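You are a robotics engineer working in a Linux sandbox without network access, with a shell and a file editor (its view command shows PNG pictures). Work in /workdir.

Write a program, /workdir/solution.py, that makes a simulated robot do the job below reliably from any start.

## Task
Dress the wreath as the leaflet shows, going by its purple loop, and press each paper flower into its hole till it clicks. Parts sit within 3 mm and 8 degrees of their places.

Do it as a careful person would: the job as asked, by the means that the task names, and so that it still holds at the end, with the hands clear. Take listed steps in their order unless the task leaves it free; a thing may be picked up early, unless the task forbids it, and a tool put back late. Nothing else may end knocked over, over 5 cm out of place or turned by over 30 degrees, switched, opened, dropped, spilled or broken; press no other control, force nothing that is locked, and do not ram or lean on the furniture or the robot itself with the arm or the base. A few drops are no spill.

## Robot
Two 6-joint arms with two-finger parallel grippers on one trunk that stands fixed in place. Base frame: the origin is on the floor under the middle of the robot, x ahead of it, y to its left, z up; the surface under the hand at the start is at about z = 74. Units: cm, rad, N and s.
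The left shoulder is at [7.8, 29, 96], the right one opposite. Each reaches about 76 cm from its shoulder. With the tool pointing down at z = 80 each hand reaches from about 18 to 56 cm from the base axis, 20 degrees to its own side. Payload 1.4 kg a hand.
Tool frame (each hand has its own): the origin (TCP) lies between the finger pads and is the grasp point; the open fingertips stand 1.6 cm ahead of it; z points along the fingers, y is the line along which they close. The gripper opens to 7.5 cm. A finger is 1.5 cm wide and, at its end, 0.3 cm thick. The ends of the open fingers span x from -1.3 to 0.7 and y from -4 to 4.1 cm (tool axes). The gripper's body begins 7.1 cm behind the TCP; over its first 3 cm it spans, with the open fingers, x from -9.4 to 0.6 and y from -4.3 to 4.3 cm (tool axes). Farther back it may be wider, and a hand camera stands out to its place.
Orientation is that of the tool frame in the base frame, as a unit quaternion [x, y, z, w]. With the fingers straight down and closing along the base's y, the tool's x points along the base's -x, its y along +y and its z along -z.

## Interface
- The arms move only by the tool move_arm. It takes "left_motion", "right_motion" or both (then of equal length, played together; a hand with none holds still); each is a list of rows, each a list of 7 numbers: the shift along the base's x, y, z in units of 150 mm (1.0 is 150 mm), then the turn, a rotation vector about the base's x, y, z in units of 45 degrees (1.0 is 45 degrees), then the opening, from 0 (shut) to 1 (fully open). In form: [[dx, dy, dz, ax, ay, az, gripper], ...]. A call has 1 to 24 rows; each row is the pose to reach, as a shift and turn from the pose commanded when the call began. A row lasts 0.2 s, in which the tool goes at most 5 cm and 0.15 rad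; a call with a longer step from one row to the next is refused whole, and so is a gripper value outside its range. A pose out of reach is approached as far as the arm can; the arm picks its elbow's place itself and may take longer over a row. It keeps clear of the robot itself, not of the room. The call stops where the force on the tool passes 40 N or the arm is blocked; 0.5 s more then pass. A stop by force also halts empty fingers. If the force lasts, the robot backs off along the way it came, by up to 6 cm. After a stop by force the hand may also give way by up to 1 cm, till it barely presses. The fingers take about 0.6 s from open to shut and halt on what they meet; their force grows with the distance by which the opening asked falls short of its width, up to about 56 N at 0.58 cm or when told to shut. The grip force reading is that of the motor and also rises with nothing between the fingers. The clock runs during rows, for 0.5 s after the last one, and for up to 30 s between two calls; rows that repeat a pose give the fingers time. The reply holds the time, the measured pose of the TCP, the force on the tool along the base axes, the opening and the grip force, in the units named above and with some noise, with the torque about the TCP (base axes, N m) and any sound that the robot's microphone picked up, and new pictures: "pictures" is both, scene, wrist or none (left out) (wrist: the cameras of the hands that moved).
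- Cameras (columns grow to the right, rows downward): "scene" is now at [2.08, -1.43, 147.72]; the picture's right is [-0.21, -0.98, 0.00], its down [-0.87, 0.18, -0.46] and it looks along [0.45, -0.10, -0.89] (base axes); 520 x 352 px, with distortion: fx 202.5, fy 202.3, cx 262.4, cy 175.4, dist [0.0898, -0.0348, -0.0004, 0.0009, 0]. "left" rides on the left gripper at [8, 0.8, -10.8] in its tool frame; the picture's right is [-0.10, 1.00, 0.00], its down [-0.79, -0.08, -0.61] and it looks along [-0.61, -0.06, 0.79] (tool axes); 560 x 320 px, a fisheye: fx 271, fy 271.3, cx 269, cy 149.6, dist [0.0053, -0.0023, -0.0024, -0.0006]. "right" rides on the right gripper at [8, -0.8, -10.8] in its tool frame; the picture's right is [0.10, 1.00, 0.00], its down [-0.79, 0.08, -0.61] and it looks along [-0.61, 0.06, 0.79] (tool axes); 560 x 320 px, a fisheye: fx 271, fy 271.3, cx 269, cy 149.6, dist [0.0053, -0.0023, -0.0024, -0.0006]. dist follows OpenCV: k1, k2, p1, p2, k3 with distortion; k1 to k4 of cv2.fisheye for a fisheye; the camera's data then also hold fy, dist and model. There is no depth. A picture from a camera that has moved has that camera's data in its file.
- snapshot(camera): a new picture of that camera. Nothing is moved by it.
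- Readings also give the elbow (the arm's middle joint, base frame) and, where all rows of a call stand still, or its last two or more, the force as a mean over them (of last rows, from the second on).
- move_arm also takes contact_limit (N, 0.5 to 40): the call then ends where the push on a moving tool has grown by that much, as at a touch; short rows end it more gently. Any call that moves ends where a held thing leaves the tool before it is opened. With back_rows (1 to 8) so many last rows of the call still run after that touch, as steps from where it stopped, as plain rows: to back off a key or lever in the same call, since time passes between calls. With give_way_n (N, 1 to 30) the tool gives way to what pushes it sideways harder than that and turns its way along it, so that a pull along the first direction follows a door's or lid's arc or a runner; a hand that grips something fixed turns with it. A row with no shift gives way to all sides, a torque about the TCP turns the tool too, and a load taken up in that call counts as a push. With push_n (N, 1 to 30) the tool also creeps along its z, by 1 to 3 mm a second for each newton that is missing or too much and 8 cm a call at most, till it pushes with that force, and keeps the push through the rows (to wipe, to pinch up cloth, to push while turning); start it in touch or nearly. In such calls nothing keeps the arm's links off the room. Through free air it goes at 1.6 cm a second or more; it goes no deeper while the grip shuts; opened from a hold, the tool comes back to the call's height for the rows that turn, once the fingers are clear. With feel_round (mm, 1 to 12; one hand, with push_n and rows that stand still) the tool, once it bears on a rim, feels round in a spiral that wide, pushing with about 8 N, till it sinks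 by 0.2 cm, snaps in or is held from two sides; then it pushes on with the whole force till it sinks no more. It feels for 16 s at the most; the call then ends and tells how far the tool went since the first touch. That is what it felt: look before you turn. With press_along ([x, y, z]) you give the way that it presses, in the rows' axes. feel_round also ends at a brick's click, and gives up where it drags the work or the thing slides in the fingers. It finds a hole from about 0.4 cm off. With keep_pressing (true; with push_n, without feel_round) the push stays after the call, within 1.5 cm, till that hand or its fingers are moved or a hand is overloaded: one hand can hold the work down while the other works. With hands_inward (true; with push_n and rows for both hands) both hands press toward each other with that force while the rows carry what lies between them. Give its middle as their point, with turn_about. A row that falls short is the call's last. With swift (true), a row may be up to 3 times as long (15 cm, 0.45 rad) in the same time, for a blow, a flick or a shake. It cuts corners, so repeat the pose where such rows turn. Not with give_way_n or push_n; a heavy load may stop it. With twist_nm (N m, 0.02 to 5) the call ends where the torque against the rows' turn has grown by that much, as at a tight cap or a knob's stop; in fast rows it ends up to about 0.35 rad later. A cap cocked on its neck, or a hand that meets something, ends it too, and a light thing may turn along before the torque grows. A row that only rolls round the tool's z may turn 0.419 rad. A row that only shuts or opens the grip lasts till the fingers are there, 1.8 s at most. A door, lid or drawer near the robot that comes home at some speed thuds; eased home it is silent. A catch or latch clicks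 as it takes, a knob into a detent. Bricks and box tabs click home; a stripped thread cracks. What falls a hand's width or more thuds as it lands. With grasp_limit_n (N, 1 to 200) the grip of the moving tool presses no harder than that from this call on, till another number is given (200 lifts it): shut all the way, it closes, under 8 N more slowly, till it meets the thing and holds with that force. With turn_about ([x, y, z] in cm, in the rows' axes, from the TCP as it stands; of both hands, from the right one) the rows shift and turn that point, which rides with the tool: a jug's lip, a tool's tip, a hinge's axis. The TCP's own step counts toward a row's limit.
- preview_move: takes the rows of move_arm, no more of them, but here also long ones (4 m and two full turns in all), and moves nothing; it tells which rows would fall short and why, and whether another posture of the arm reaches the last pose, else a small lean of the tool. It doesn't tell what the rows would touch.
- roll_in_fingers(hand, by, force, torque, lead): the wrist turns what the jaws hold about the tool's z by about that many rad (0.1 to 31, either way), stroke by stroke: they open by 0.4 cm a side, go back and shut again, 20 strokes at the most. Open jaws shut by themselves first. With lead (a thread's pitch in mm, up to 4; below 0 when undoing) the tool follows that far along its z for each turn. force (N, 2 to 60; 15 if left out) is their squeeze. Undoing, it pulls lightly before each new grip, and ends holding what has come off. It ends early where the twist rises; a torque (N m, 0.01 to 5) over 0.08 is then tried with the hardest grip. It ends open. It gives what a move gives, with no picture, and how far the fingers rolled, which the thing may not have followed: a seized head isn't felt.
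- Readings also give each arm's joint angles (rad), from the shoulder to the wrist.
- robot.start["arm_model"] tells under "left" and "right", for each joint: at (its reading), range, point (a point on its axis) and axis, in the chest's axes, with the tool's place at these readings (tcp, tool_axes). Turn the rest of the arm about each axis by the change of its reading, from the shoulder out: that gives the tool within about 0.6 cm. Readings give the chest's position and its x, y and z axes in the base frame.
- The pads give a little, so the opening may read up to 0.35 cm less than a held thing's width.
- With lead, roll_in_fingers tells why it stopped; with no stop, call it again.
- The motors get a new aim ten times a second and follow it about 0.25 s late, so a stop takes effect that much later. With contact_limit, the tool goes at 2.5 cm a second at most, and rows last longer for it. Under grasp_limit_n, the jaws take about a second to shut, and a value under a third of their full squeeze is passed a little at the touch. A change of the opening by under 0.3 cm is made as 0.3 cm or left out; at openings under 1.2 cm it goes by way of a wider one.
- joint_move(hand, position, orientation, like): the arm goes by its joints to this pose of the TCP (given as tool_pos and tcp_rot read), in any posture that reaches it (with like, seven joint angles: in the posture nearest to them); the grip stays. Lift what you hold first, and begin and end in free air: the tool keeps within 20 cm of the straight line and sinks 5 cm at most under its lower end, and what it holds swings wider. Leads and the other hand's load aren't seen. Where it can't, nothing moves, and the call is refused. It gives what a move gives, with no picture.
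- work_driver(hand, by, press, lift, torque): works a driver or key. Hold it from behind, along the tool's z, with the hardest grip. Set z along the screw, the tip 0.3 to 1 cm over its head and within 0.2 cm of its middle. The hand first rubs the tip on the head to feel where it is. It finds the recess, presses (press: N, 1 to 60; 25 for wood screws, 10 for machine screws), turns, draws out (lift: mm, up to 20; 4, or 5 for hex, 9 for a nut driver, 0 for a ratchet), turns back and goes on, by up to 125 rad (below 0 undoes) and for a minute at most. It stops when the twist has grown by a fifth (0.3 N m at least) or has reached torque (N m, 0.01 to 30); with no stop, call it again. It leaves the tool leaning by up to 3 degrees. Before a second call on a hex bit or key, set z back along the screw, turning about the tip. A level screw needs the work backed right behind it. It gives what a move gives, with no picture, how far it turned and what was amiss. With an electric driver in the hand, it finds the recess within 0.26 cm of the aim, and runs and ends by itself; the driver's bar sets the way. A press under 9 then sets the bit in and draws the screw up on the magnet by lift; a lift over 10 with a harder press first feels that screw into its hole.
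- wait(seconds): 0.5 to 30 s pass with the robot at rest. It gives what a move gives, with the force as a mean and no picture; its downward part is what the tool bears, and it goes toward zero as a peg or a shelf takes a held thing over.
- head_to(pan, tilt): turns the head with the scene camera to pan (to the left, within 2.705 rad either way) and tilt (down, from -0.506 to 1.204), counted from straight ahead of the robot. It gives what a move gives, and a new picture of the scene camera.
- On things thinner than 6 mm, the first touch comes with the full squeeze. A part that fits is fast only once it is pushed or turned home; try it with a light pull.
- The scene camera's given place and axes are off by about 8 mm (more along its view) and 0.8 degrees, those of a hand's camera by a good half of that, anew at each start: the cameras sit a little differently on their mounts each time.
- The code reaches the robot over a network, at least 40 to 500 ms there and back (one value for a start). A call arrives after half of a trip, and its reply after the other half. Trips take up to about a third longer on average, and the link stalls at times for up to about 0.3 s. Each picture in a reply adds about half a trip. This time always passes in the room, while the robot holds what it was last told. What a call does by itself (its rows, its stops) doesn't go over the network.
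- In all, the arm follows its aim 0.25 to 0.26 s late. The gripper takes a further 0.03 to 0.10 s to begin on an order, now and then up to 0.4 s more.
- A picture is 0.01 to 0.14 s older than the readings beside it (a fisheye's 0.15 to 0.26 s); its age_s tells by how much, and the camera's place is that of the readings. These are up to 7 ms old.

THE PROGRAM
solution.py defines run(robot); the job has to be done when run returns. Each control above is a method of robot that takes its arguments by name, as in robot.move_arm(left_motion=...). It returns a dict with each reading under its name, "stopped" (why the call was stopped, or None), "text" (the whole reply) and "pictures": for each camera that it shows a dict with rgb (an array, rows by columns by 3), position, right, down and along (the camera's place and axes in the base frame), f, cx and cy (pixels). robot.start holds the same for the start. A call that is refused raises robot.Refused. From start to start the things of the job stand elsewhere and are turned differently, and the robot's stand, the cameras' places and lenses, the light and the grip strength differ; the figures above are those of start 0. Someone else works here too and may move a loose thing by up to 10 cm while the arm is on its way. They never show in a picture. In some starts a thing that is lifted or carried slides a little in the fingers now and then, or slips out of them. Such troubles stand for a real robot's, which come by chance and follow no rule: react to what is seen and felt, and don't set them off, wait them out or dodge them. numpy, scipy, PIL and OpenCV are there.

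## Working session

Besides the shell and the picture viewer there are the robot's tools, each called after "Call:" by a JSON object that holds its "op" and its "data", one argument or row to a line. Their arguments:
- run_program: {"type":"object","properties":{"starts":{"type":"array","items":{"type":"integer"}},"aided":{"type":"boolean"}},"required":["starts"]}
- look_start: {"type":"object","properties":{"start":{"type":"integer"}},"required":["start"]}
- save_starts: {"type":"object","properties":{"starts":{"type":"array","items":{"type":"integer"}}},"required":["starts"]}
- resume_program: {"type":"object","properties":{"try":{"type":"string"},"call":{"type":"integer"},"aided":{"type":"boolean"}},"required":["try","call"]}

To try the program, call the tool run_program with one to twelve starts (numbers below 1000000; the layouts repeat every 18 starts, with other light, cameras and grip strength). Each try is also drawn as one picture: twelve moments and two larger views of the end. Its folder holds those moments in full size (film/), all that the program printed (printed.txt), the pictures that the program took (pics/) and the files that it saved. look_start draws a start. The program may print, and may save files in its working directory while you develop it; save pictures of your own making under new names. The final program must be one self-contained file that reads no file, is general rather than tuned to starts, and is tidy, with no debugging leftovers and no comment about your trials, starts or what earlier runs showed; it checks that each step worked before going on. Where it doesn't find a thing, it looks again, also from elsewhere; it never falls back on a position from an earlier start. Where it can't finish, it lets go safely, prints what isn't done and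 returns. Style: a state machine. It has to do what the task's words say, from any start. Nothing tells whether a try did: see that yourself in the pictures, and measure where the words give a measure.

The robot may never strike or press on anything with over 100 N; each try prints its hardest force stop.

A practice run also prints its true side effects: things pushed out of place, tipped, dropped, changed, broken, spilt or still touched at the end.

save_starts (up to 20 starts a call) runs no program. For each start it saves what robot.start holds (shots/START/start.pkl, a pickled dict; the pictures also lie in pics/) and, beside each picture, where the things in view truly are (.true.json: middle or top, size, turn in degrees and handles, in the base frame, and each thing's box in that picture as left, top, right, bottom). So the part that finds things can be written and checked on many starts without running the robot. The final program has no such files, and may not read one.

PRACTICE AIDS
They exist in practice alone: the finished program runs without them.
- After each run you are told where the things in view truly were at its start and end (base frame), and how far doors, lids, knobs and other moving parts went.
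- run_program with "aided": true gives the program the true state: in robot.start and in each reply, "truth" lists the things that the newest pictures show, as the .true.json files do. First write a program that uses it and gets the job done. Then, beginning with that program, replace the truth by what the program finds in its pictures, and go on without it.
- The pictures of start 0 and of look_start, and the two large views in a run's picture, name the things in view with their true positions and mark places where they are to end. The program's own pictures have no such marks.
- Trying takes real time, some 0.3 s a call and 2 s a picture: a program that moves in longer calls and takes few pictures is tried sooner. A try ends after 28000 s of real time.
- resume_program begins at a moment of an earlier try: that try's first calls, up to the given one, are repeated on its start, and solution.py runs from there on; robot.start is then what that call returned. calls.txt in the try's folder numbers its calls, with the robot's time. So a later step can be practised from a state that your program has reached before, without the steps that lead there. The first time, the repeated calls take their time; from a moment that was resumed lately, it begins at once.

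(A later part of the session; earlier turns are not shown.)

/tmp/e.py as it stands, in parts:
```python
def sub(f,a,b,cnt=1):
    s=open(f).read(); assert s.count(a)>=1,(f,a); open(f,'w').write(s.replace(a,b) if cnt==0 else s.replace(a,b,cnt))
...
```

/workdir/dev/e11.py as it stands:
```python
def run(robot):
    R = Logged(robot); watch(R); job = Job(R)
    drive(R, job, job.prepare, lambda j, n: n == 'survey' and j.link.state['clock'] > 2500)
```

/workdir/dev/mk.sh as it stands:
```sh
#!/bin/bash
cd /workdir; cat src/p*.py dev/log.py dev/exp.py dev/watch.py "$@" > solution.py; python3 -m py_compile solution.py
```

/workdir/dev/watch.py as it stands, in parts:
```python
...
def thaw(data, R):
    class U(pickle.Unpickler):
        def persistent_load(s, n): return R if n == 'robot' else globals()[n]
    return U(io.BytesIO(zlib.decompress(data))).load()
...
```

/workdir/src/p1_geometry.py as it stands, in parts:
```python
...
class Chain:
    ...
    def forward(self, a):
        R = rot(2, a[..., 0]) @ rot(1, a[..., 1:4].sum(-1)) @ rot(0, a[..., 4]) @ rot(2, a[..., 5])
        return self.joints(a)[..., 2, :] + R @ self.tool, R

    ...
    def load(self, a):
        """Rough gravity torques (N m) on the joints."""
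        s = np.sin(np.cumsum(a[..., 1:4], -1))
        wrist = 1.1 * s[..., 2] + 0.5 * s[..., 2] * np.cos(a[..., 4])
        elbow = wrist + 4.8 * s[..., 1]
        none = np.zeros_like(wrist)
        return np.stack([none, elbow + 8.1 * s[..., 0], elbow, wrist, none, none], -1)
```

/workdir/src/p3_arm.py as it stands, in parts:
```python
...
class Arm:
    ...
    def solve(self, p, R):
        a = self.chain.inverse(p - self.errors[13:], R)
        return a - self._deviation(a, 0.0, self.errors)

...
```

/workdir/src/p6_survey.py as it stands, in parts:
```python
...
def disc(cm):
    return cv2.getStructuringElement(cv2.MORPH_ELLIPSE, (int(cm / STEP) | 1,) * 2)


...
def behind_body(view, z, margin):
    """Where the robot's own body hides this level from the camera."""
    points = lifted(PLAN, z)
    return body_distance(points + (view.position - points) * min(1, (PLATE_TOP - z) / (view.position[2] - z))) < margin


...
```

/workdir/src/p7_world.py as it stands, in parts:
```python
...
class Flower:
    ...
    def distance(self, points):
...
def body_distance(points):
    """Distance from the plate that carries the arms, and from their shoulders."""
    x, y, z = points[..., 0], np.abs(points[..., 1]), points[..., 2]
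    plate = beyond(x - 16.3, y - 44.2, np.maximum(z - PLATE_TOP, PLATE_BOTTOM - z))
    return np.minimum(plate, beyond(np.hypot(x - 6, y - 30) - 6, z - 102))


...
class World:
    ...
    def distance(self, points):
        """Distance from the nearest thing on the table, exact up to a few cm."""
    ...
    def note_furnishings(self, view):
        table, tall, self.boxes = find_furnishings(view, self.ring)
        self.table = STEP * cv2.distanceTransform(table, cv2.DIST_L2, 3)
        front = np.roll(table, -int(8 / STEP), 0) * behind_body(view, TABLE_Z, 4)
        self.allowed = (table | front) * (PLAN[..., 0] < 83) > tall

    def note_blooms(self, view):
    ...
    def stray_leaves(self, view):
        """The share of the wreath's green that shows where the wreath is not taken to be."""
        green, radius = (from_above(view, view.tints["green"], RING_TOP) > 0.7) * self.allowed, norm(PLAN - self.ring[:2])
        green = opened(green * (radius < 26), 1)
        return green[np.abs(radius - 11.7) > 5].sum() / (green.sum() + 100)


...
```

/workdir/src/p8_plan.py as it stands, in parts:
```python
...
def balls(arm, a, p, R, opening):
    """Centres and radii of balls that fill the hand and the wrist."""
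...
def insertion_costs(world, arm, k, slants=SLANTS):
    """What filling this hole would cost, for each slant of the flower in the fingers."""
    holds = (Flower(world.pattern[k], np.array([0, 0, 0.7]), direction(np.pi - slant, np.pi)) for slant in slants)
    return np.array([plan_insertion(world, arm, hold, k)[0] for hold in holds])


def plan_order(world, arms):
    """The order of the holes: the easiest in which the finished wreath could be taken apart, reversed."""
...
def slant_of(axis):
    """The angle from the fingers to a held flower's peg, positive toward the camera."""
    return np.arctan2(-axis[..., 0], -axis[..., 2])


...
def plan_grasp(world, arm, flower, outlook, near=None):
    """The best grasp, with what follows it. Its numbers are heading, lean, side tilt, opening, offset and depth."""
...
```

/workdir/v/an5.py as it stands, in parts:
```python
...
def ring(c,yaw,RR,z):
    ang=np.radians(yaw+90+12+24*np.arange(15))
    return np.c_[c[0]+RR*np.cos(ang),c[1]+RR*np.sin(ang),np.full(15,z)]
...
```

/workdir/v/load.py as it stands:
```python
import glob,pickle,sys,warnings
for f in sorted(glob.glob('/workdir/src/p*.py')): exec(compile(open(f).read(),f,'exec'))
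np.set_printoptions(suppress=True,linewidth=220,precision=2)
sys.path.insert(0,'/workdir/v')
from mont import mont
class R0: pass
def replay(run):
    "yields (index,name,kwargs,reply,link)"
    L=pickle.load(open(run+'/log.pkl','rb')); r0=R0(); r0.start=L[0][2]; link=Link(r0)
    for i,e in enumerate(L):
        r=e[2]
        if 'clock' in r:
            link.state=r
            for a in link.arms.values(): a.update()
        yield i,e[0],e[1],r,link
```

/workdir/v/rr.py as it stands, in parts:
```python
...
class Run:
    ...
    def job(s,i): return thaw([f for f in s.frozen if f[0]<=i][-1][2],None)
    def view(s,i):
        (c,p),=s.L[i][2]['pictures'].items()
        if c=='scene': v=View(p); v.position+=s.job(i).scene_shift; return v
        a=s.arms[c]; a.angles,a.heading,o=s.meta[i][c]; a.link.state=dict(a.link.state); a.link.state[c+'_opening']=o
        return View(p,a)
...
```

```bash
cd /workdir; cat dev/log.py dev/exp.py dev/watch.py; cat v/s5.py v/rr.py v/k1.py v/k2.py
```

```text
# ---------------------------------------------------------------- DEV
import pickle, traceback, time
np.set_printoptions(suppress=True, linewidth=220, precision=2)
class Logged:
    def __init__(s, robot):
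        s._r = robot; s.start = robot.start; s.Refused = robot.Refused; s.log = [('start', {}, robot.start)]; s.notes = []
        s.truth = robot.start.get('truth', [])
    def __getattr__(s, name):
        f = getattr(s._r, name)
        def call(**k):
            try: r = f(**k)
            except s.Refused as e:
                s.note('REFUSED', name, e); raise
            s.log.append((name, k, r))
            if r.get('truth'): s.truth = r['truth']
            return r
        return call
    def note(s, *a):
        s.notes.append(f'{len(s.log)-1}: ' + ' '.join(str(np.round(x, 2)) if isinstance(x, (float, np.ndarray)) else str(x) for x in a))
    def save(s):
        pickle.dump(s.log, open('log.pkl', 'wb')); open('notes.txt', 'w').write('\n'.join(s.notes) + '\n')
def extra(r):
    return [l for l in r['text'].split('\n') if l and not l.startswith(('left_', 'right_', 'chest', 'head pan', 'clock', 'pictures', 'stops so far', 'stopped in', 'left joints allow', 'right joints allow'))]
def true_ring(W):
    a = np.radians(W['yaw'] + 90); return np.array([W['centre'][0] - .9 * np.cos(a), W['centre'][1] - .9 * np.sin(a), a])
def calibrate_truth(link, R, side):
    arm = link.arms[side]
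    W = [t for t in R.start['truth'] if 'leafy' in t['name']][0]; ring = true_ring(W)
    c = np.r_[ring[:2], RING_TOP]; rng = np.random.default_rng(0); n = 3000
    Rt = stance(bearing(c - arm.chain.base) + rng.uniform(-1.5, 1.5, n), rng.uniform(-.4, .7, n)) @ rot(2, rng.uniform(-.7, .7, n))
    look = unit(arm.mount[1] @ [0, -.25, 1]); p = c - apply(Rt, arm.mount[0] + look * rng.uniform(22, 36, n)[:, None])
    a = arm.solve(p, Rt); cam = p + Rt @ arm.mount[0]
    ok = (arm.chain.room(a) > .15) & (p[:, 2] > 87) & (cam[:, 2] > 88) & (p[:, 0] < ring[0] + 8) & ((Rt @ look)[:, 2] < -.6) & (cam[:, 0] > 18)
    a = a[ok]; ch = [a[np.argmin(norm(a - a.mean(0)))]]
    for _ in range(6): ch.append(a[np.argmax(norm((a[:, None] - np.array(ch)) * [2, 2, 2, 1, 1, .7]).min(1))])
    ch.sort(key=lambda a: a[5]); sights = []; views = []
    for a in ch:
        hop(arm, a, rest=4); v = arm.look(); views.append(v); m = number_eyelets(v, ring[2])
        if m: sights.append((v, *m))
    got, q = fit_arm(arm, sights, find_fingertips(views))
    ring = true_ring(near(R, c, 'leafy'))
    arm.errors[13:15] += ring[:2] - got[:2]
    R.note('calib', side, len(sights), 'q', float(q), 'ring off', (got - ring) * [1, 1, 57.3], np.degrees(arm.errors[:6]), arm.errors[6:9], arm.errors[13:])
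    R.note('ERRORS', side, arm.errors.tolist())
    return ring
def hop(arm, a, rest=0):
    for lift in (0, .15, .3, .45):
        mid = (arm.angles + a) / 2 - [0, lift, lift / 2, -1.5 * lift, 0, 0]
        p, M = arm.chain.forward(np.vstack([np.linspace(arm.angles, mid, 9), np.linspace(mid, a, 9)]))
        z = np.minimum(p[:, 2], (p + M @ arm.mount[0])[:, 2])
        if z.min() > min(85, z[0] - .3, z[-1] - .3): break
    if lift: arm.go(mid)
    return arm.go(a, rest=rest)
def park(link, side):
    arm = link.arms[side]; hop(arm, np.array([1.25 * arm.sense, -.1, 1.5, 1.5, 0, 0]))
def state(link, R, side, tag=''):
    arm = link.arms[side]; p, M = arm.pose(); r = link.state
    R.note(tag, 'p', p, 'lean', float(np.degrees(np.arccos(-M[2, 2]))), 'lag', ((arm.angles - arm.command) * 1000).round().astype(int), 'F', r[side + '_wrist_force'], 'o', r[side + '_opening'], r[side + '_gripper_force'], r['stopped'] or '', extra(r) or '')
def near(R, p, name='head'):
    T = [t for t in R.truth if name in t['name']]
    if not T: return None
    return min(T, key=lambda t: norm(np.array(t['centre']) - p))
def tell(R, p):
    t = near(R, p); W = near(R, p, 'leafy')
    if t: R.note('   truth', t['name'][:5], t['centre'], 'tilt', t['tilt'], 'foot', t['foot_top_z'][0], 'wreath', W and W['centre'][:2], W and W['yaw'])
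    return t
def restore(R, run, call):
    "link as it was after that call of an earlier try"
    L = pickle.load(open(f'/workdir/runs/{run}/log.pkl', 'rb')); now = R.start; R.start = L[0][2]; link = Link(R); R.start = now
    cmd = {s: link.arms[s].chain.forward(link.arms[s].angles) for s in SIDES}
    for name, k, r in L[1:call + 1]:
        if 'clock' in r:
            link.state = r
            for a in link.arms.values(): a.update()
        if name == 'joint_move': cmd[k['hand']] = np.array(k['position']), Rotation.from_quat(k['orientation']).as_matrix()
        for s in SIDES:
            if s + '_motion' in k:
                m = np.array(k[s + '_motion'][-1]); cmd[s] = cmd[s][0] + 15 * m[:3], turn(m[3:6] * np.pi / 4) @ cmd[s][1]; link.arms[s].grip = m[6]
    for s in SIDES: link.arms[s].command = link.arms[s].chain.inverse(*cmd[s])
    for l in open(f'/workdir/runs/{run}/notes.txt'):
        if 'ERRORS' in l: link.arms[l.split()[2]].errors = np.array(eval(l[l.index('['):]))
    R.note('restored', list(now.keys())[-6:], link.state['clock'], now.get('clock'))
    return link


import io, copy, zlib
class _Pick(pickle.Pickler):
    def persistent_id(s, o):
        if isinstance(o, Logged): return 'robot'
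        if isinstance(o, type) and o.__name__ in ('Job', 'Link', 'Arm', 'Chain', 'World', 'Flower', 'Glimpse', 'Grasp', 'Kind', 'View'): return o.__name__
def freeze(job):
    b = io.BytesIO(); st = job.link.state; job.link.state = {k: v for k, v in st.items() if k != 'pictures'}
    _Pick(b).dump(job); job.link.state = st
    return zlib.compress(b.getvalue(), 1)
def thaw(data, R):
    class U(pickle.Unpickler):
        def persistent_load(s, n): return R if n == 'robot' else globals()[n]
    return U(io.BytesIO(zlib.decompress(data))).load()
def hook(owner, name):
    def deco(f):
        old = owner[name] if isinstance(owner, dict) else getattr(owner, name)
        new = lambda *a, **k: f(old, *a, **k)
        new.__name__ = name
        if isinstance(owner, dict): owner[name] = new
        else: setattr(owner, name, new)
    return deco
deg = lambda x: int(round(float(np.degrees(x))))
def fl(f):
    return f'{f.colour} {f.waist.round(1)} ' + ('?' if f.axis is None else f't{deg(np.arccos(np.clip(f.axis[2], -1, 1)))} az{deg(bearing(f.axis))}') + f' tries {f.tries}'
def hd(h): return f'waist {h.waist.round(2)} slant {deg(slant_of(h.axis))} skew {deg(np.arcsin(h.axis[1]))} tip {h.tip.round(2)}'
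def tr(R, p):
    t = near(R, p)
    return 'truth none' if not t else f"truth {t['name'][:5]} {t['centre']} t{t['tilt']}"
def watch(R):
    R.views = []
    G = globals()
    @hook(Job, 'locate')
    def _(old, s):
        ok = old(s); f = s.flower
        c = f.waist if f.axis is None else f.tip + f.kind.height / 2 * f.axis
        R.note('   locate', ok, len(s.glimpses), fl(f), 'centre', c.round(1), tr(R, c)); return ok
    @hook(G, 'fit_flower')
    def _(old, *a):
        r = old(*a); R.note('   fit t', deg(np.arccos(r[1][2])), r[0], 'slip', r[2], 'like', float(r[3])); return r
    @hook(G, 'plan_grasp')
    def _(old, w, arm, f, *a, **k):
        g = old(w, arm, f, *a, **k); ax = f.axis @ g.R; c, r = balls(arm, arm.solve(g.p, g.R), g.p, g.R, g.opening); gap = w.distance(c) - r
        R.note('   grasp', arm.side, 'cost', float(g.cost), 'head/lean/side', [deg(x) for x in g.numbers[:3]], g.numbers[3:], 'slant', deg(slant_of(ax)), 'skew', deg(np.arcsin(ax[1])), 'gap', float(gap.min()), gap.argmin()); return g
    @hook(G, 'plan_lay_down')
    def _(old, w, arm, h, *a):
        r = old(w, arm, h, *a); R.note('   lay', float(r[0]), r[1] + r[2] @ h.waist, 'tilt', deg(np.arccos((r[2] @ h.axis)[2])), 'az', deg(bearing(r[2] @ h.axis))); return r
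    @hook(G, 'see_hold')
    def _(old, v, h):
        r = old(v, h); n = r[0] if isinstance(r, tuple) else r; p, M = v.arm.pose(); c = p + M @ (n.tip + n.kind.height / 2 * n.axis)
        R.note('   hold', hd(h), '->', hd(n), 'o', v.arm.opening, 'tilt', deg(np.arccos((M @ n.axis)[2])), c.round(1), tr(R, c)); return r
    @hook(G, 'locate_peg')
    def _(old, v, tip, axis, *a):
        r = old(v, tip, axis, *a); R.peg = (r[0] - landmarks(v, tip, axis)).ravel().round(1), round(float(r[1]), 2); return r
    @hook(G, 'see_peg')
    def _(old, v, h, **k):
        r = old(v, h, **k); R.views.append((len(R.log) - 1, 'peg', h.moved(np.zeros(6)), r and r.moved(np.zeros(6))))
        if not k or not r: p, M = v.arm.pose(); R.note('   peg', *R.peg, r and hd(r), r and f'tilt {deg(np.arccos((M @ r.axis)[2]))}', tr(R, p)[-4:])
        return r
    @hook(G, 'see_contact')
    def _(old, v, h, hole):
        r = old(v, h, hole); p, M = v.arm.pose(); F = rot(2, bearing(hole - v.position)); R.views.append((len(R.log) - 1, 'contact', h.moved(np.zeros(6)), hole)); t = near(R, p)
        R.note('   contact', 'IN' if r[2] else 'out', 'spot', np.array(r[:2]), 'believed', (p + M @ h.tip - hole) @ F, 'level', float(hole[2] - RING_TOP), 'true z', t and round(t['centre'][2] - t['size'][2] / 2 - RING_TOP, 2), tr(R, p)[-4:]); return r
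    @hook(Job, 'threaded')
    def _(old, s):
        r = old(s); p, M = s.arm.pose(); t = near(R, p)
        R.note('   threaded', bool(r), s.tip() - s.mouth, 'tilt', deg(np.arccos((M @ s.hold.axis)[2])), hd(s.hold), 'true z', t and round(t['centre'][2] - t['size'][2] / 2 - RING_TOP, 2), tr(R, p)[-4:]); return r
    @hook(Job, 'descend')
    def _(old, s, g):
        want = (s.flower.waist - g.p) @ g.R; loc = s.locate
        def locate():
            b = s.flower.waist; r = loc(); p, M = s.arm.pose()
            R.note('   lastlook', r, 'kin', (b - p) @ M - want, 'seen', (s.flower.waist - b) @ M, 'waist', (s.flower.waist - p) @ M, 'clear', float(s.glimpses[-1].clear[norm(Glimpse.SPOTS) < 2].mean()), 'elbow', float(s.arm.angles[2])); return r
        s.locate = locate; r = old(s, g); del s.locate; return r
    @hook(Arm, 'press')
    def _(old, s, point, forces, **k):
        r = old(s, point, forces, **k); f = max(forces)
        if f:
            F = s.reading('wrist_force'); s.look(); p, M = s.pose(); t = near(R, p)
            R.note('   pressed', float(f), 'lever', (s.jacobian(point)[2, 3:]).round(1), 'o', s.opening, 'true z', t and round(t['centre'][2] - t['size'][2] / 2 - RING_TOP, 2), tr(R, p)[-4:])
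        return r
    @hook(G, 'fit_arm')
    def _(old, arm, sights, *a):
        r = old(arm, sights, *a); R.note('   calib', arm.side, len(sights), r[0], float(r[1]), np.degrees(arm.errors[:6]), arm.errors[6:9], arm.errors[13:]); return r
    @hook(G, 'locate_eyelet')
    def _(old, v, hole, tip, axis, reach):
        r = old(v, hole, tip, axis, reach)
        if reach > 1: R.note('   eyelet', r[0] - hole, float(r[1]))
        return r
    @hook(World, 'stray_leaves')
    def _(old, s, v):
        r = old(s, v); W = near(R, np.zeros(3), 'leafy'); R.note('   stray', f'{r:.3f}', 'ring off', W and (s.ring - true_ring(W)) * [1, 1, 57.3]); return r
    @hook(G, 'plan_insertion')
    def _(old, w, arm, h, k):
        r = old(w, arm, h, k)
        if h.tries: R.note('   insertion', k, float(r[0]), 'heading', deg(r[1]), 'neighbours', (k - 1) % 15 in w.seated, (k + 1) % 15 in w.seated)
        return r
    @hook(Arm, 'land')
    def _(old, s, *a, **k):
        n = len(R.log); r = old(s, *a, **k); 
        if len(R.log) - n > 5: R.note('   land', len(R.log) - n, (r[3:5] * 1000).round(1))
        return r
    @hook(Link, 'call')
    def _(old, s, control, **k):
        r = old(s, control, **k); e = extra(r) if 'clock' in r else []
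        if e or r.get('stopped'): R.note('   !!', control, r.get('stopped') or '', e)
        return r
def drive(R, job, state, until=None):
    R.frozen = []; t0 = time.process_time()
    try:
        for _ in range(600):
            name = state.__name__; R.frozen.append((len(R.log) - 1, name, freeze(job)))
            R.note(name.upper(), 'clock', job.link.state['clock'], job.arm.side, fl(job.flower) if job.flower else '', 'hole', job.hole, 'cpu', round(time.process_time() - t0))
            state = state(); w = job.world
            if name == 'prepare': R.note('   pattern', w.pattern == "yellow pink white red blue yellow white pink yellow red pink yellow white blue red".split(), 'ring', w.ring, 'shift', job.scene_shift, 'order', job.order)
            if name == 'survey':
                R.note('   seated', len(w.seated), 'missing', w.missing(), 'ring', w.ring, 'boards', np.array(w.boards).ravel())
                T = [t for t in R.truth if 'head' in t['name']]; W = near(R, np.zeros(3), 'leafy')
                if W:
                    H = hole_places(true_ring(W))
                    for f in w.flowers:
                        if norm((np.array(near(R, f.waist)['centre']) - f.waist)[:2]) > 3: R.note('   ghost', fl(f))
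                    for k in w.seated:
                        t = near(R, H[k])
                        if norm((np.array(t['centre']) - H[k])[:2]) > .35 or t['tilt'] > 6 or abs(t['centre'][2] - t['size'][2] / 2 - RING_TOP + PEG) > .2: R.note('   BAD SEAT', k, H[k], t)
            if state is None or (until and until(job, name)): break
        job.finish()
    except Exception: R.note(traceback.format_exc()); print(traceback.format_exc())
    finally:
        R.note('END seated', len(job.world.seated), 'clock', job.link.state['clock']); R.save(); pickle.dump([(i, n, *[x.__dict__ if isinstance(x, Flower) else x for x in a]) for i, n, *a in R.views], open('views.pkl', 'wb')); pickle.dump(R.frozen, open('frozen.pkl', 'wb'))
def resume(R, run, call):
    i, name, data = [f for f in pickle.load(open(f'/workdir/runs/{run}/frozen.pkl', 'rb')) if f[0] == call][0]
    job = thaw(data, R); return job, getattr(job, name)
exec(open('/workdir/v/s1.py').read().split("if __name__")[0])
import time
exec(open('/workdir/dev/exp.py').read())
PAT="yellow pink white red blue yellow white pink yellow red pink yellow white blue red".split()
SV=pickle.load(open('/workdir/v/survey.pkl','rb'))
def make(s):
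    r=R0(); r.start=pickle.load(open(f'/workdir/shots/{s}/start.pkl','rb')); link=Link(r); w=World(); T=truth(s)
    w.ring=true_ring([t for t in T if 'leafy' in t['name']][0]); w.pattern=PAT
    w.boxes=[np.array([w.ring[0]+37,w.ring[1]-2,0,12,22,108])]
    return link,w,T
if __name__=='__main__':
  for s in (0,4,6,7,8,13):
    link,w,T=make(s); print(s,w.ring); t0=time.time()
    for case in ('empty','full'):
        for side,arm in link.arms.items():
            out=[]
            for k in range(15):
                w.seated=set(range(15))-{k} if case=='full' else set()
                w.free_holes=lambda c:[k]
                out.append(min(99,insertion_costs(w,arm,PAT[k]).min()))
            print(f'  {case:5} {side:5}',' '.join('%4.1f'%o for o in out))
    print(time.time()-t0)
exec(open('/workdir/v/load.py').read())
for f in ('log','exp','watch'): exec(open(f'/workdir/dev/{f}.py').read())
class Run:
    def __init__(s,name):
        s.name=name; d='/workdir/runs/'+name; s.frozen=pickle.load(open(d+'/frozen.pkl','rb')); j=s.job(10**6); s.L=[]; s.meta={}
        s.arms=j.link.arms
        for i,n,k,r,link in replay(d):
            s.L.append((n,k,r)); s.meta[i]={sd:(a.angles.copy(),a.heading.copy(),a.opening) for sd,a in link.arms.items()}
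    def job(s,i): return thaw([f for f in s.frozen if f[0]<=i][-1][2],None)
    def view(s,i):
        (c,p),=s.L[i][2]['pictures'].items()
        if c=='scene': v=View(p); v.position+=s.job(i).scene_shift; return v
        a=s.arms[c]; a.angles,a.heading,o=s.meta[i][c]; a.link.state=dict(a.link.state); a.link.state[c+'_opening']=o
        return View(p,a)
    def truth(s,i): return s.L[i][2].get('truth',[])
def u8(x): return np.clip(x,0,255).astype(np.uint8)
def views(r):
    V=pickle.load(open(f'/workdir/runs/{r.name}/views.pkl','rb'))
    return [(i,n,*[Flower(**x) if isinstance(x,dict) else x for x in a]) for i,n,*a in V]
def nearest(r,i,p,name='head'):
    T=[t for t in r.truth(i) if name in t['name']]
    return min(T,key=lambda t:norm(np.array(t['centre'])-p)) if T else None
exec(open('/workdir/v/rr.py').read())
ims=[];lab=[]
for a in sys.argv[1:]:
    name,i=a.split(':'); i=int(i); r=Run(name)
    while 'scene' not in (r.L[i][2].get('pictures') or {}): i+=1
    v=r.view(i); j=r.job(i+1); w=j.world
    im=u8(from_above(v,v.rgb,TABLE_Z)[...,::-1]*1.1).copy()
    def px(xy): return ((np.asarray(xy)[...,:2]-PLAN[0,0])/STEP)[...,::-1].round().astype(np.int32)
    cs,_=cv2.findContours(w.allowed.astype(np.uint8),cv2.RETR_LIST,cv2.CHAIN_APPROX_NONE); cv2.drawContours(im,cs,-1,(0,255,0),1)
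    for b in w.boxes: cv2.polylines(im,[px(placed(b[:3],np.array([[1,1],[1,-1],[-1,-1],[-1,1]])*b[3:5]))],True,(0,0,255),1)
    for b in w.boards: cv2.polylines(im,[px(placed(b,np.array([[1,1],[1,-1],[-1,-1],[-1,1]])*BOARD_HALF))],True,(255,0,255),1)
    for f in w.flowers: cv2.circle(im,tuple(px(f.waist).tolist()),10,(255,255,0),1)
    for d in w.decoys: cv2.drawMarker(im,tuple(px(d).tolist()),(0,0,0),cv2.MARKER_CROSS,8)
    for t in r.truth(i):
        if 'head' in t['name']: cv2.circle(im,tuple(px(t['centre']).tolist()),2,(255,255,255),-1)
        elif 'size' in t: 
            cv2.polylines(im,[px(placed(np.r_[t['centre'][:2],np.radians(t['yaw'])],np.array([[1,1],[1,-1],[-1,-1],[-1,1]])*np.array(t['size'][:2])/2))],True,(255,255,255),1); print(name,t['name'],t['centre'],t['size'],t['yaw'])
    ims.append(im[::-1,::-1].copy()); lab.append(a)
mont(ims,2,'/workdir/v/a.png',1,lab)
exec(open('/workdir/v/rr.py').read())
src=open('/workdir/src/p8_plan.py').read(); a=src.index('def plan_grasp'); b=src.index('def plan_lay_down')
name,i=sys.argv[1],int(sys.argv[2])
fr=pickle.load(open(f'/workdir/runs/{name}/frozen.pkl','rb')); j=thaw([f for f in fr if f[0]<=i][-1][2],None)
for arm in j.arms: arm.failures=[]; print(arm.side,np.degrees(arm.chain.limits).round().T.tolist(), arm.errors[13:], np.degrees(arm.errors[:6]))
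for side,hh,lo in((.4,2.5,-.75),(.8,2.5,-.75),(.8,3.14,-.9)):
    exec(src[a:b].replace('-0.75, -0.4',f'{lo}, -{side}').replace('1.05, 0.4',f'1.05, {side}').replace('2.5',str(hh)).replace('5000','30000'))
    for arm in j.arms:
      for _ in range(2):
        f=j.flower; g=plan_grasp(j.world,arm,f,j.outlook); ax=f.axis@g.R; q=arm.solve(g.p,g.R); c,r=balls(arm,q,g.p,g.R,g.opening); gap=j.world.distance(c)-r
        c,r=balls(arm,q,*arm.chain.forward(q),g.opening); bg=body_distance(c)-r
        print(side,arm.side,round(g.cost,1),[deg(x) for x in g.numbers[:3]],g.numbers[3:],'slant',deg(slant_of(ax)),'skew',deg(np.arcsin(ax[1])),'gap',gap.min().round(2),gap.argmin(),'body',bg.min().round(2),bg.argmin(),'q',np.degrees(q).round())
```

```bash
cd /workdir; dev/mk.sh dev/e11.py; cat > v/m1.py <<'EOF'
exec(open('/workdir/v/rr.py').read())
import time,glob
for d in sorted(glob.glob('/workdir/runs/019_*'))[:12:2]:
    fr=pickle.load(open(d+'/frozen.pkl','rb')); j=thaw(fr[2][2],None); w=j.world; w.seated=set()
    for a in j.arms: a.failures=[]
    t0=time.process_time(); order=plan_order(w,j.arms); t=time.process_time()-t0
    w2=copy.copy(w); w2.flowers=[]; out=[]
    for i,k in enumerate(order):
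        w2.seated=set(order[:i]); c=[insertion_costs(w2,a,k) for a in j.arms]
        out.append(f"{k}{w.pattern[k][0]}:{min(c[0].min(),99):.1f}/{min(c[1].min(),99):.1f}")
    print(d[-8:],w.ring.round(1),round(t,1),' '.join(out))
EOF
python3 v/m1.py
```

```text
_start18 [ 37.8 -12.4   0. ] 8.6 3r:1.3/0.3 4b:1.0/1.3 5y:2.1/2.8 8y:1.7/1.7 11y:1.5/1.4 9r:0.5/0.8 10p:1.6/3.2 7p:1.3/0.6 6w:4.9/1.5 0y:2.5/1.4 1p:3.1/0.3 2w:11.6/0.9 14r:0.4/0.8 13b:0.3/0.6 12w:0.8/1.9
_start20 [44.2 -2.8 -0.1] 8.1 3r:0.5/0.3 4b:0.2/0.5 5y:1.5/2.0 0y:2.5/1.4 8y:1.5/1.4 11y:1.5/1.4 6w:0.2/1.0 7p:1.1/1.7 9r:0.6/0.8 10p:0.9/1.9 1p:3.4/0.3 2w:7.5/0.9 14r:0.8/1.1 13b:0.3/1.7 12w:0.8/5.2
_start22 [43.8 -5.3  1.6] 7.7 0y:1.5/1.4 14r:0.3/0.3 13b:0.8/0.3 12w:1.0/0.3 11y:2.4/1.4 8y:1.5/1.4 9r:0.2/0.8 10p:2.1/1.5 5y:3.2/1.4 4b:2.7/1.2 3r:1.0/4.7 2w:0.3/1.5 1p:0.8/2.8 6w:3.3/0.3 7p:4.4/0.6
_start25 [ 46.4 -18.    0.1] 7.6 5y:7.8/1.5 0y:50.0/1.4 11y:1.4/1.4 8y:1.4/1.5 6w:1.3/0.6 7p:1.3/1.2 9r:0.4/1.1 10p:1.0/1.5 14r:8.2/0.9 13b:2.2/0.5 12w:1.0/2.2 1p:55.0/0.4 2w:62.2/0.3 3r:52.9/0.3 4b:21.6/0.7
_start27 [ 47.5 -13.   -0. ] 7.7 5y:3.9/1.5 8y:1.6/1.4 11y:1.6/1.4 0y:22.3/1.4 14r:8.1/1.0 13b:2.7/0.8 12w:1.4/5.8 6w:0.5/0.7 7p:1.1/1.4 9r:0.5/1.1 10p:1.0/1.5 1p:53.2/0.4 2w:59.5/0.3 3r:17.0/0.3 4b:14.6/0.8
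_start32 [40.7 -3.7 -0. ] 8.4 3r:0.3/0.3 4b:0.4/0.8 5y:1.9/2.2 11y:1.4/1.4 10p:0.8/0.5 9r:1.1/0.7 8y:3.2/1.5 0y:1.5/1.4 7p:1.3/0.4 6w:4.6/1.2 1p:1.6/0.3 2w:6.7/1.0 14r:0.3/1.0 13b:0.3/1.1 12w:0.7/5.6
```

```bash
cd /workdir; ls runs | tail -40; sed -e 's/    im=u8(from_above/    w.note_furnishings(v); im=u8(from_above/' v/k1.py > v/k1b.py; python3 v/k1b.py 019_start18:70 019_start31:70 019_start22:70 019_start26:70 | head -0; ls -la v/a.png
```

```text
013_start3
013_start7
014_start0
014_start1
014_start13
014_start2
014_start3
014_start4
014_start6
014_start7
015_start4
016_start0
016_start10
016_start11
016_start12
016_start13
016_start14
016_start15
016_start16
016_start17
016_start5
016_start8
016_start9
017_start10
018_start17
019_start18
019_start19
019_start20
019_start21
019_start22
019_start24
019_start25
019_start26
019_start27
019_start31
019_start32
019_start35
020_start0
020_start13
021_start13
-rw-r--r-- 1 agent agent 1338675 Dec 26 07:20 v/a.pngException ignored on flushing sys.stdout:
BrokenPipeError: [Errno 32] Broken pipe
```

View /workdir/v/a.png

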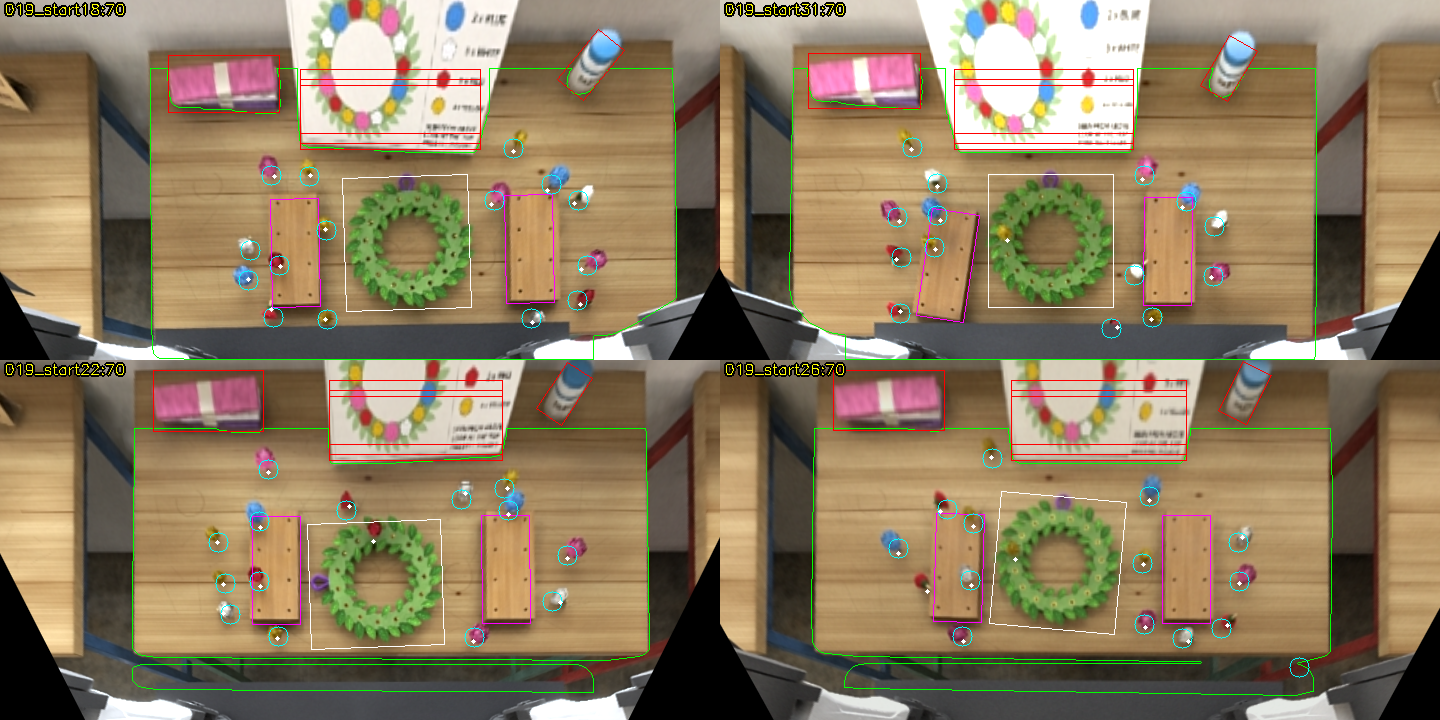

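```bash
cd /workdir; cat > /tmp/ed2.py <<'EOF'
exec(open('/tmp/e.py').read())
sub('p7_world',"""        front = np.roll(table, -int(8 / STEP), 0) * behind_body(view, TABLE_Z, 4)
        self.allowed = (table | front) * (PLAN[..., 0] < 83) > tall
""","""        front = behind_body(view, TABLE_Z, 4)
        self.allowed = (table | cv2.dilate(table * front, disc(16)) * front) * (PLAN[..., 0] < 83) > tall
""")
EOF
cat /tmp/e.py; python3 /tmp/ed2.py; cat > v/k2.py <<'EOF'
exec(open('/workdir/v/rr.py').read())
name,i=sys.argv[1],int(sys.argv[2])
fr=pickle.load(open(f'/workdir/runs/{name}/frozen.pkl','rb')); j=thaw([f for f in fr if f[0]<=i][-1][2],None)
for arm in j.arms: arm.failures=[]
print(fl(j.flower))
for arm in j.arms:
      for _ in range(3):
        f=j.flower; g=plan_grasp(j.world,arm,f,j.outlook); ax=f.axis@g.R; q=arm.solve(g.p,g.R); c,r=balls(arm,q,g.p,g.R,g.opening); gap=j.world.distance(c)-r
        c,r=balls(arm,q,*arm.chain.forward(q),g.opening); bg=body_distance(c)-r
        print(arm.side,round(g.cost,1),[deg(x) for x in g.numbers[:3]],g.numbers[3:],'slant',deg(slant_of(ax)),'skew',deg(np.arcsin(ax[1])),'gap',gap.min().round(2),gap.argmin(),'body',bg.min().round(2),bg.argmin(),'q',np.degrees(q).round())
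EOF
python3 v/k2.py 019_start31 787
```

```text
def sub(f,a,b,cnt=1):
    s=open(f).read(); assert s.count(a)>=1,(f,a); open(f,'w').write(s.replace(a,b) if cnt==0 else s.replace(a,b,cnt))
def cut(f,a,b,new):
    s=open(f).read(); i=s.index(a); j=len(s) if b is None else s.index(b,i); open(f,'w').write(s[:i]+new+s[j:])
red [17.5 -9.  75.9] t63 az86 tries 2.5
left 17.8 [-22, -35, -31] [4.83 0.08 1.22] slant -53 skew 30 gap 0.2 1 body 0.84 25 q [-56.  68.  51.  78.  41. -18.]
left 17.6 [-20, -35, -33] [4.56 0.22 1.1 ] slant -51 skew 28 gap 0.19 1 body 0.87 25 q [-56.  66.  55.  74.  43. -19.]
left 17.9 [-20, -36, -30] [4.96 0.18 1.19] slant -52 skew 32 gap 0.25 1 body 0.82 22 q [-56.  68.  51.  78.  41. -20.]
right 19.3 [-23, -36, -29] [4.36 0.11 0.99] slant -56 skew 31 gap 0.23 1 body 0.6 22 q [ 37.  52.  93.  77. -22.  63.]
right 19.3 [-28, -37, -27] [4.4  0.08 1.05] slant -62 skew 31 gap 0.31 1 body 0.58 25 q [ 35.  50.  96.  73. -25.  63.]
right 19.4 [-31, -38, -25] [ 4.68 -0.22  1.13] slant -66 skew 32 gap 0.27 1 body 0.62 22 q [ 33.  49.  98.  70. -28.  63.]Traceback (most recent call last):
  File "/tmp/ed2.py", line 2, in <module>
    sub('p7_world',"""        front = np.roll(table, -int(8 / STEP), 0) * behind_body(view, TABLE_Z, 4)
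    ~~~^^^^^^^^^^^^^^^^^^^^^^^^^^^^^^^^^^^^^^^^^^^^^^^^^^^^^^^^^^^^^^^^^^^^^^^^^^^^^^^^^^^^^^^^^^^^^^^^
            self.allowed = (table | front) * (PLAN[..., 0] < 83) > tall
            ^^^^^^^^^^^^^^^^^^^^^^^^^^^^^^^^^^^^^^^^^^^^^^^^^^^^^^^^^^^
    ""","""        front = behind_body(view, TABLE_Z, 4)
    ^^^^^^^^^^^^^^^^^^^^^^^^^^^^^^^^^^^^^^^^^^^^^^^^^^^^
            self.allowed = (table | cv2.dilate(table * front, disc(16)) * front) * (PLAN[..., 0] < 83) > tall
            ^^^^^^^^^^^^^^^^^^^^^^^^^^^^^^^^^^^^^^^^^^^^^^^^^^^^^^^^^^^^^^^^^^^^^^^^^^^^^^^^^^^^^^^^^^^^^^^^^
    """)
    ^^^^
  File "<string>", line 2, in sub
FileNotFoundError: [Errno 2] No such file or directory: 'p7_world'
```

```bash
cd /workdir; sed -i "s#'p7_world'#'src/p7_world.py'#" /tmp/ed2.py; python3 /tmp/ed2.py; sed -i 's/> 2500/> 2800/' dev/e11.py; dev/mk.sh dev/e11.py; cat > v/m2.py <<'EOF'
exec(open('/workdir/v/rr.py').read())
# stray leaves on whatever scene pictures exist, plus a dry test of the new functions
r=Run('019_start18'); n=0
for i,(nm,k,rep) in enumerate(r.L):
    if 'scene' in (rep.get('pictures') or {}) and i>60 and n<4:
        n+=1; v=r.view(i); j=r.job(i+1); w=j.world; w.note_furnishings(v); out=[w.stray_leaves(v)]
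        r0=w.ring.copy()
        for d in (1,2,3,5): w.ring=r0+[0,d,0]; out.append(w.stray_leaves(v))
        print(i,np.round(out,3).tolist())
EOF
python3 v/m2.py; python3 -m pyflakes solution.py 2>/dev/null | head
```

```text
71 [0.0, 0.007, 0.033, 0.092, 0.242]
99 [0.0, 0.009, 0.038, 0.099, 0.242]
138 [0.0, 0.01, 0.04, 0.104, 0.249]
171 [0.0, 0.011, 0.044, 0.112, 0.267]
```

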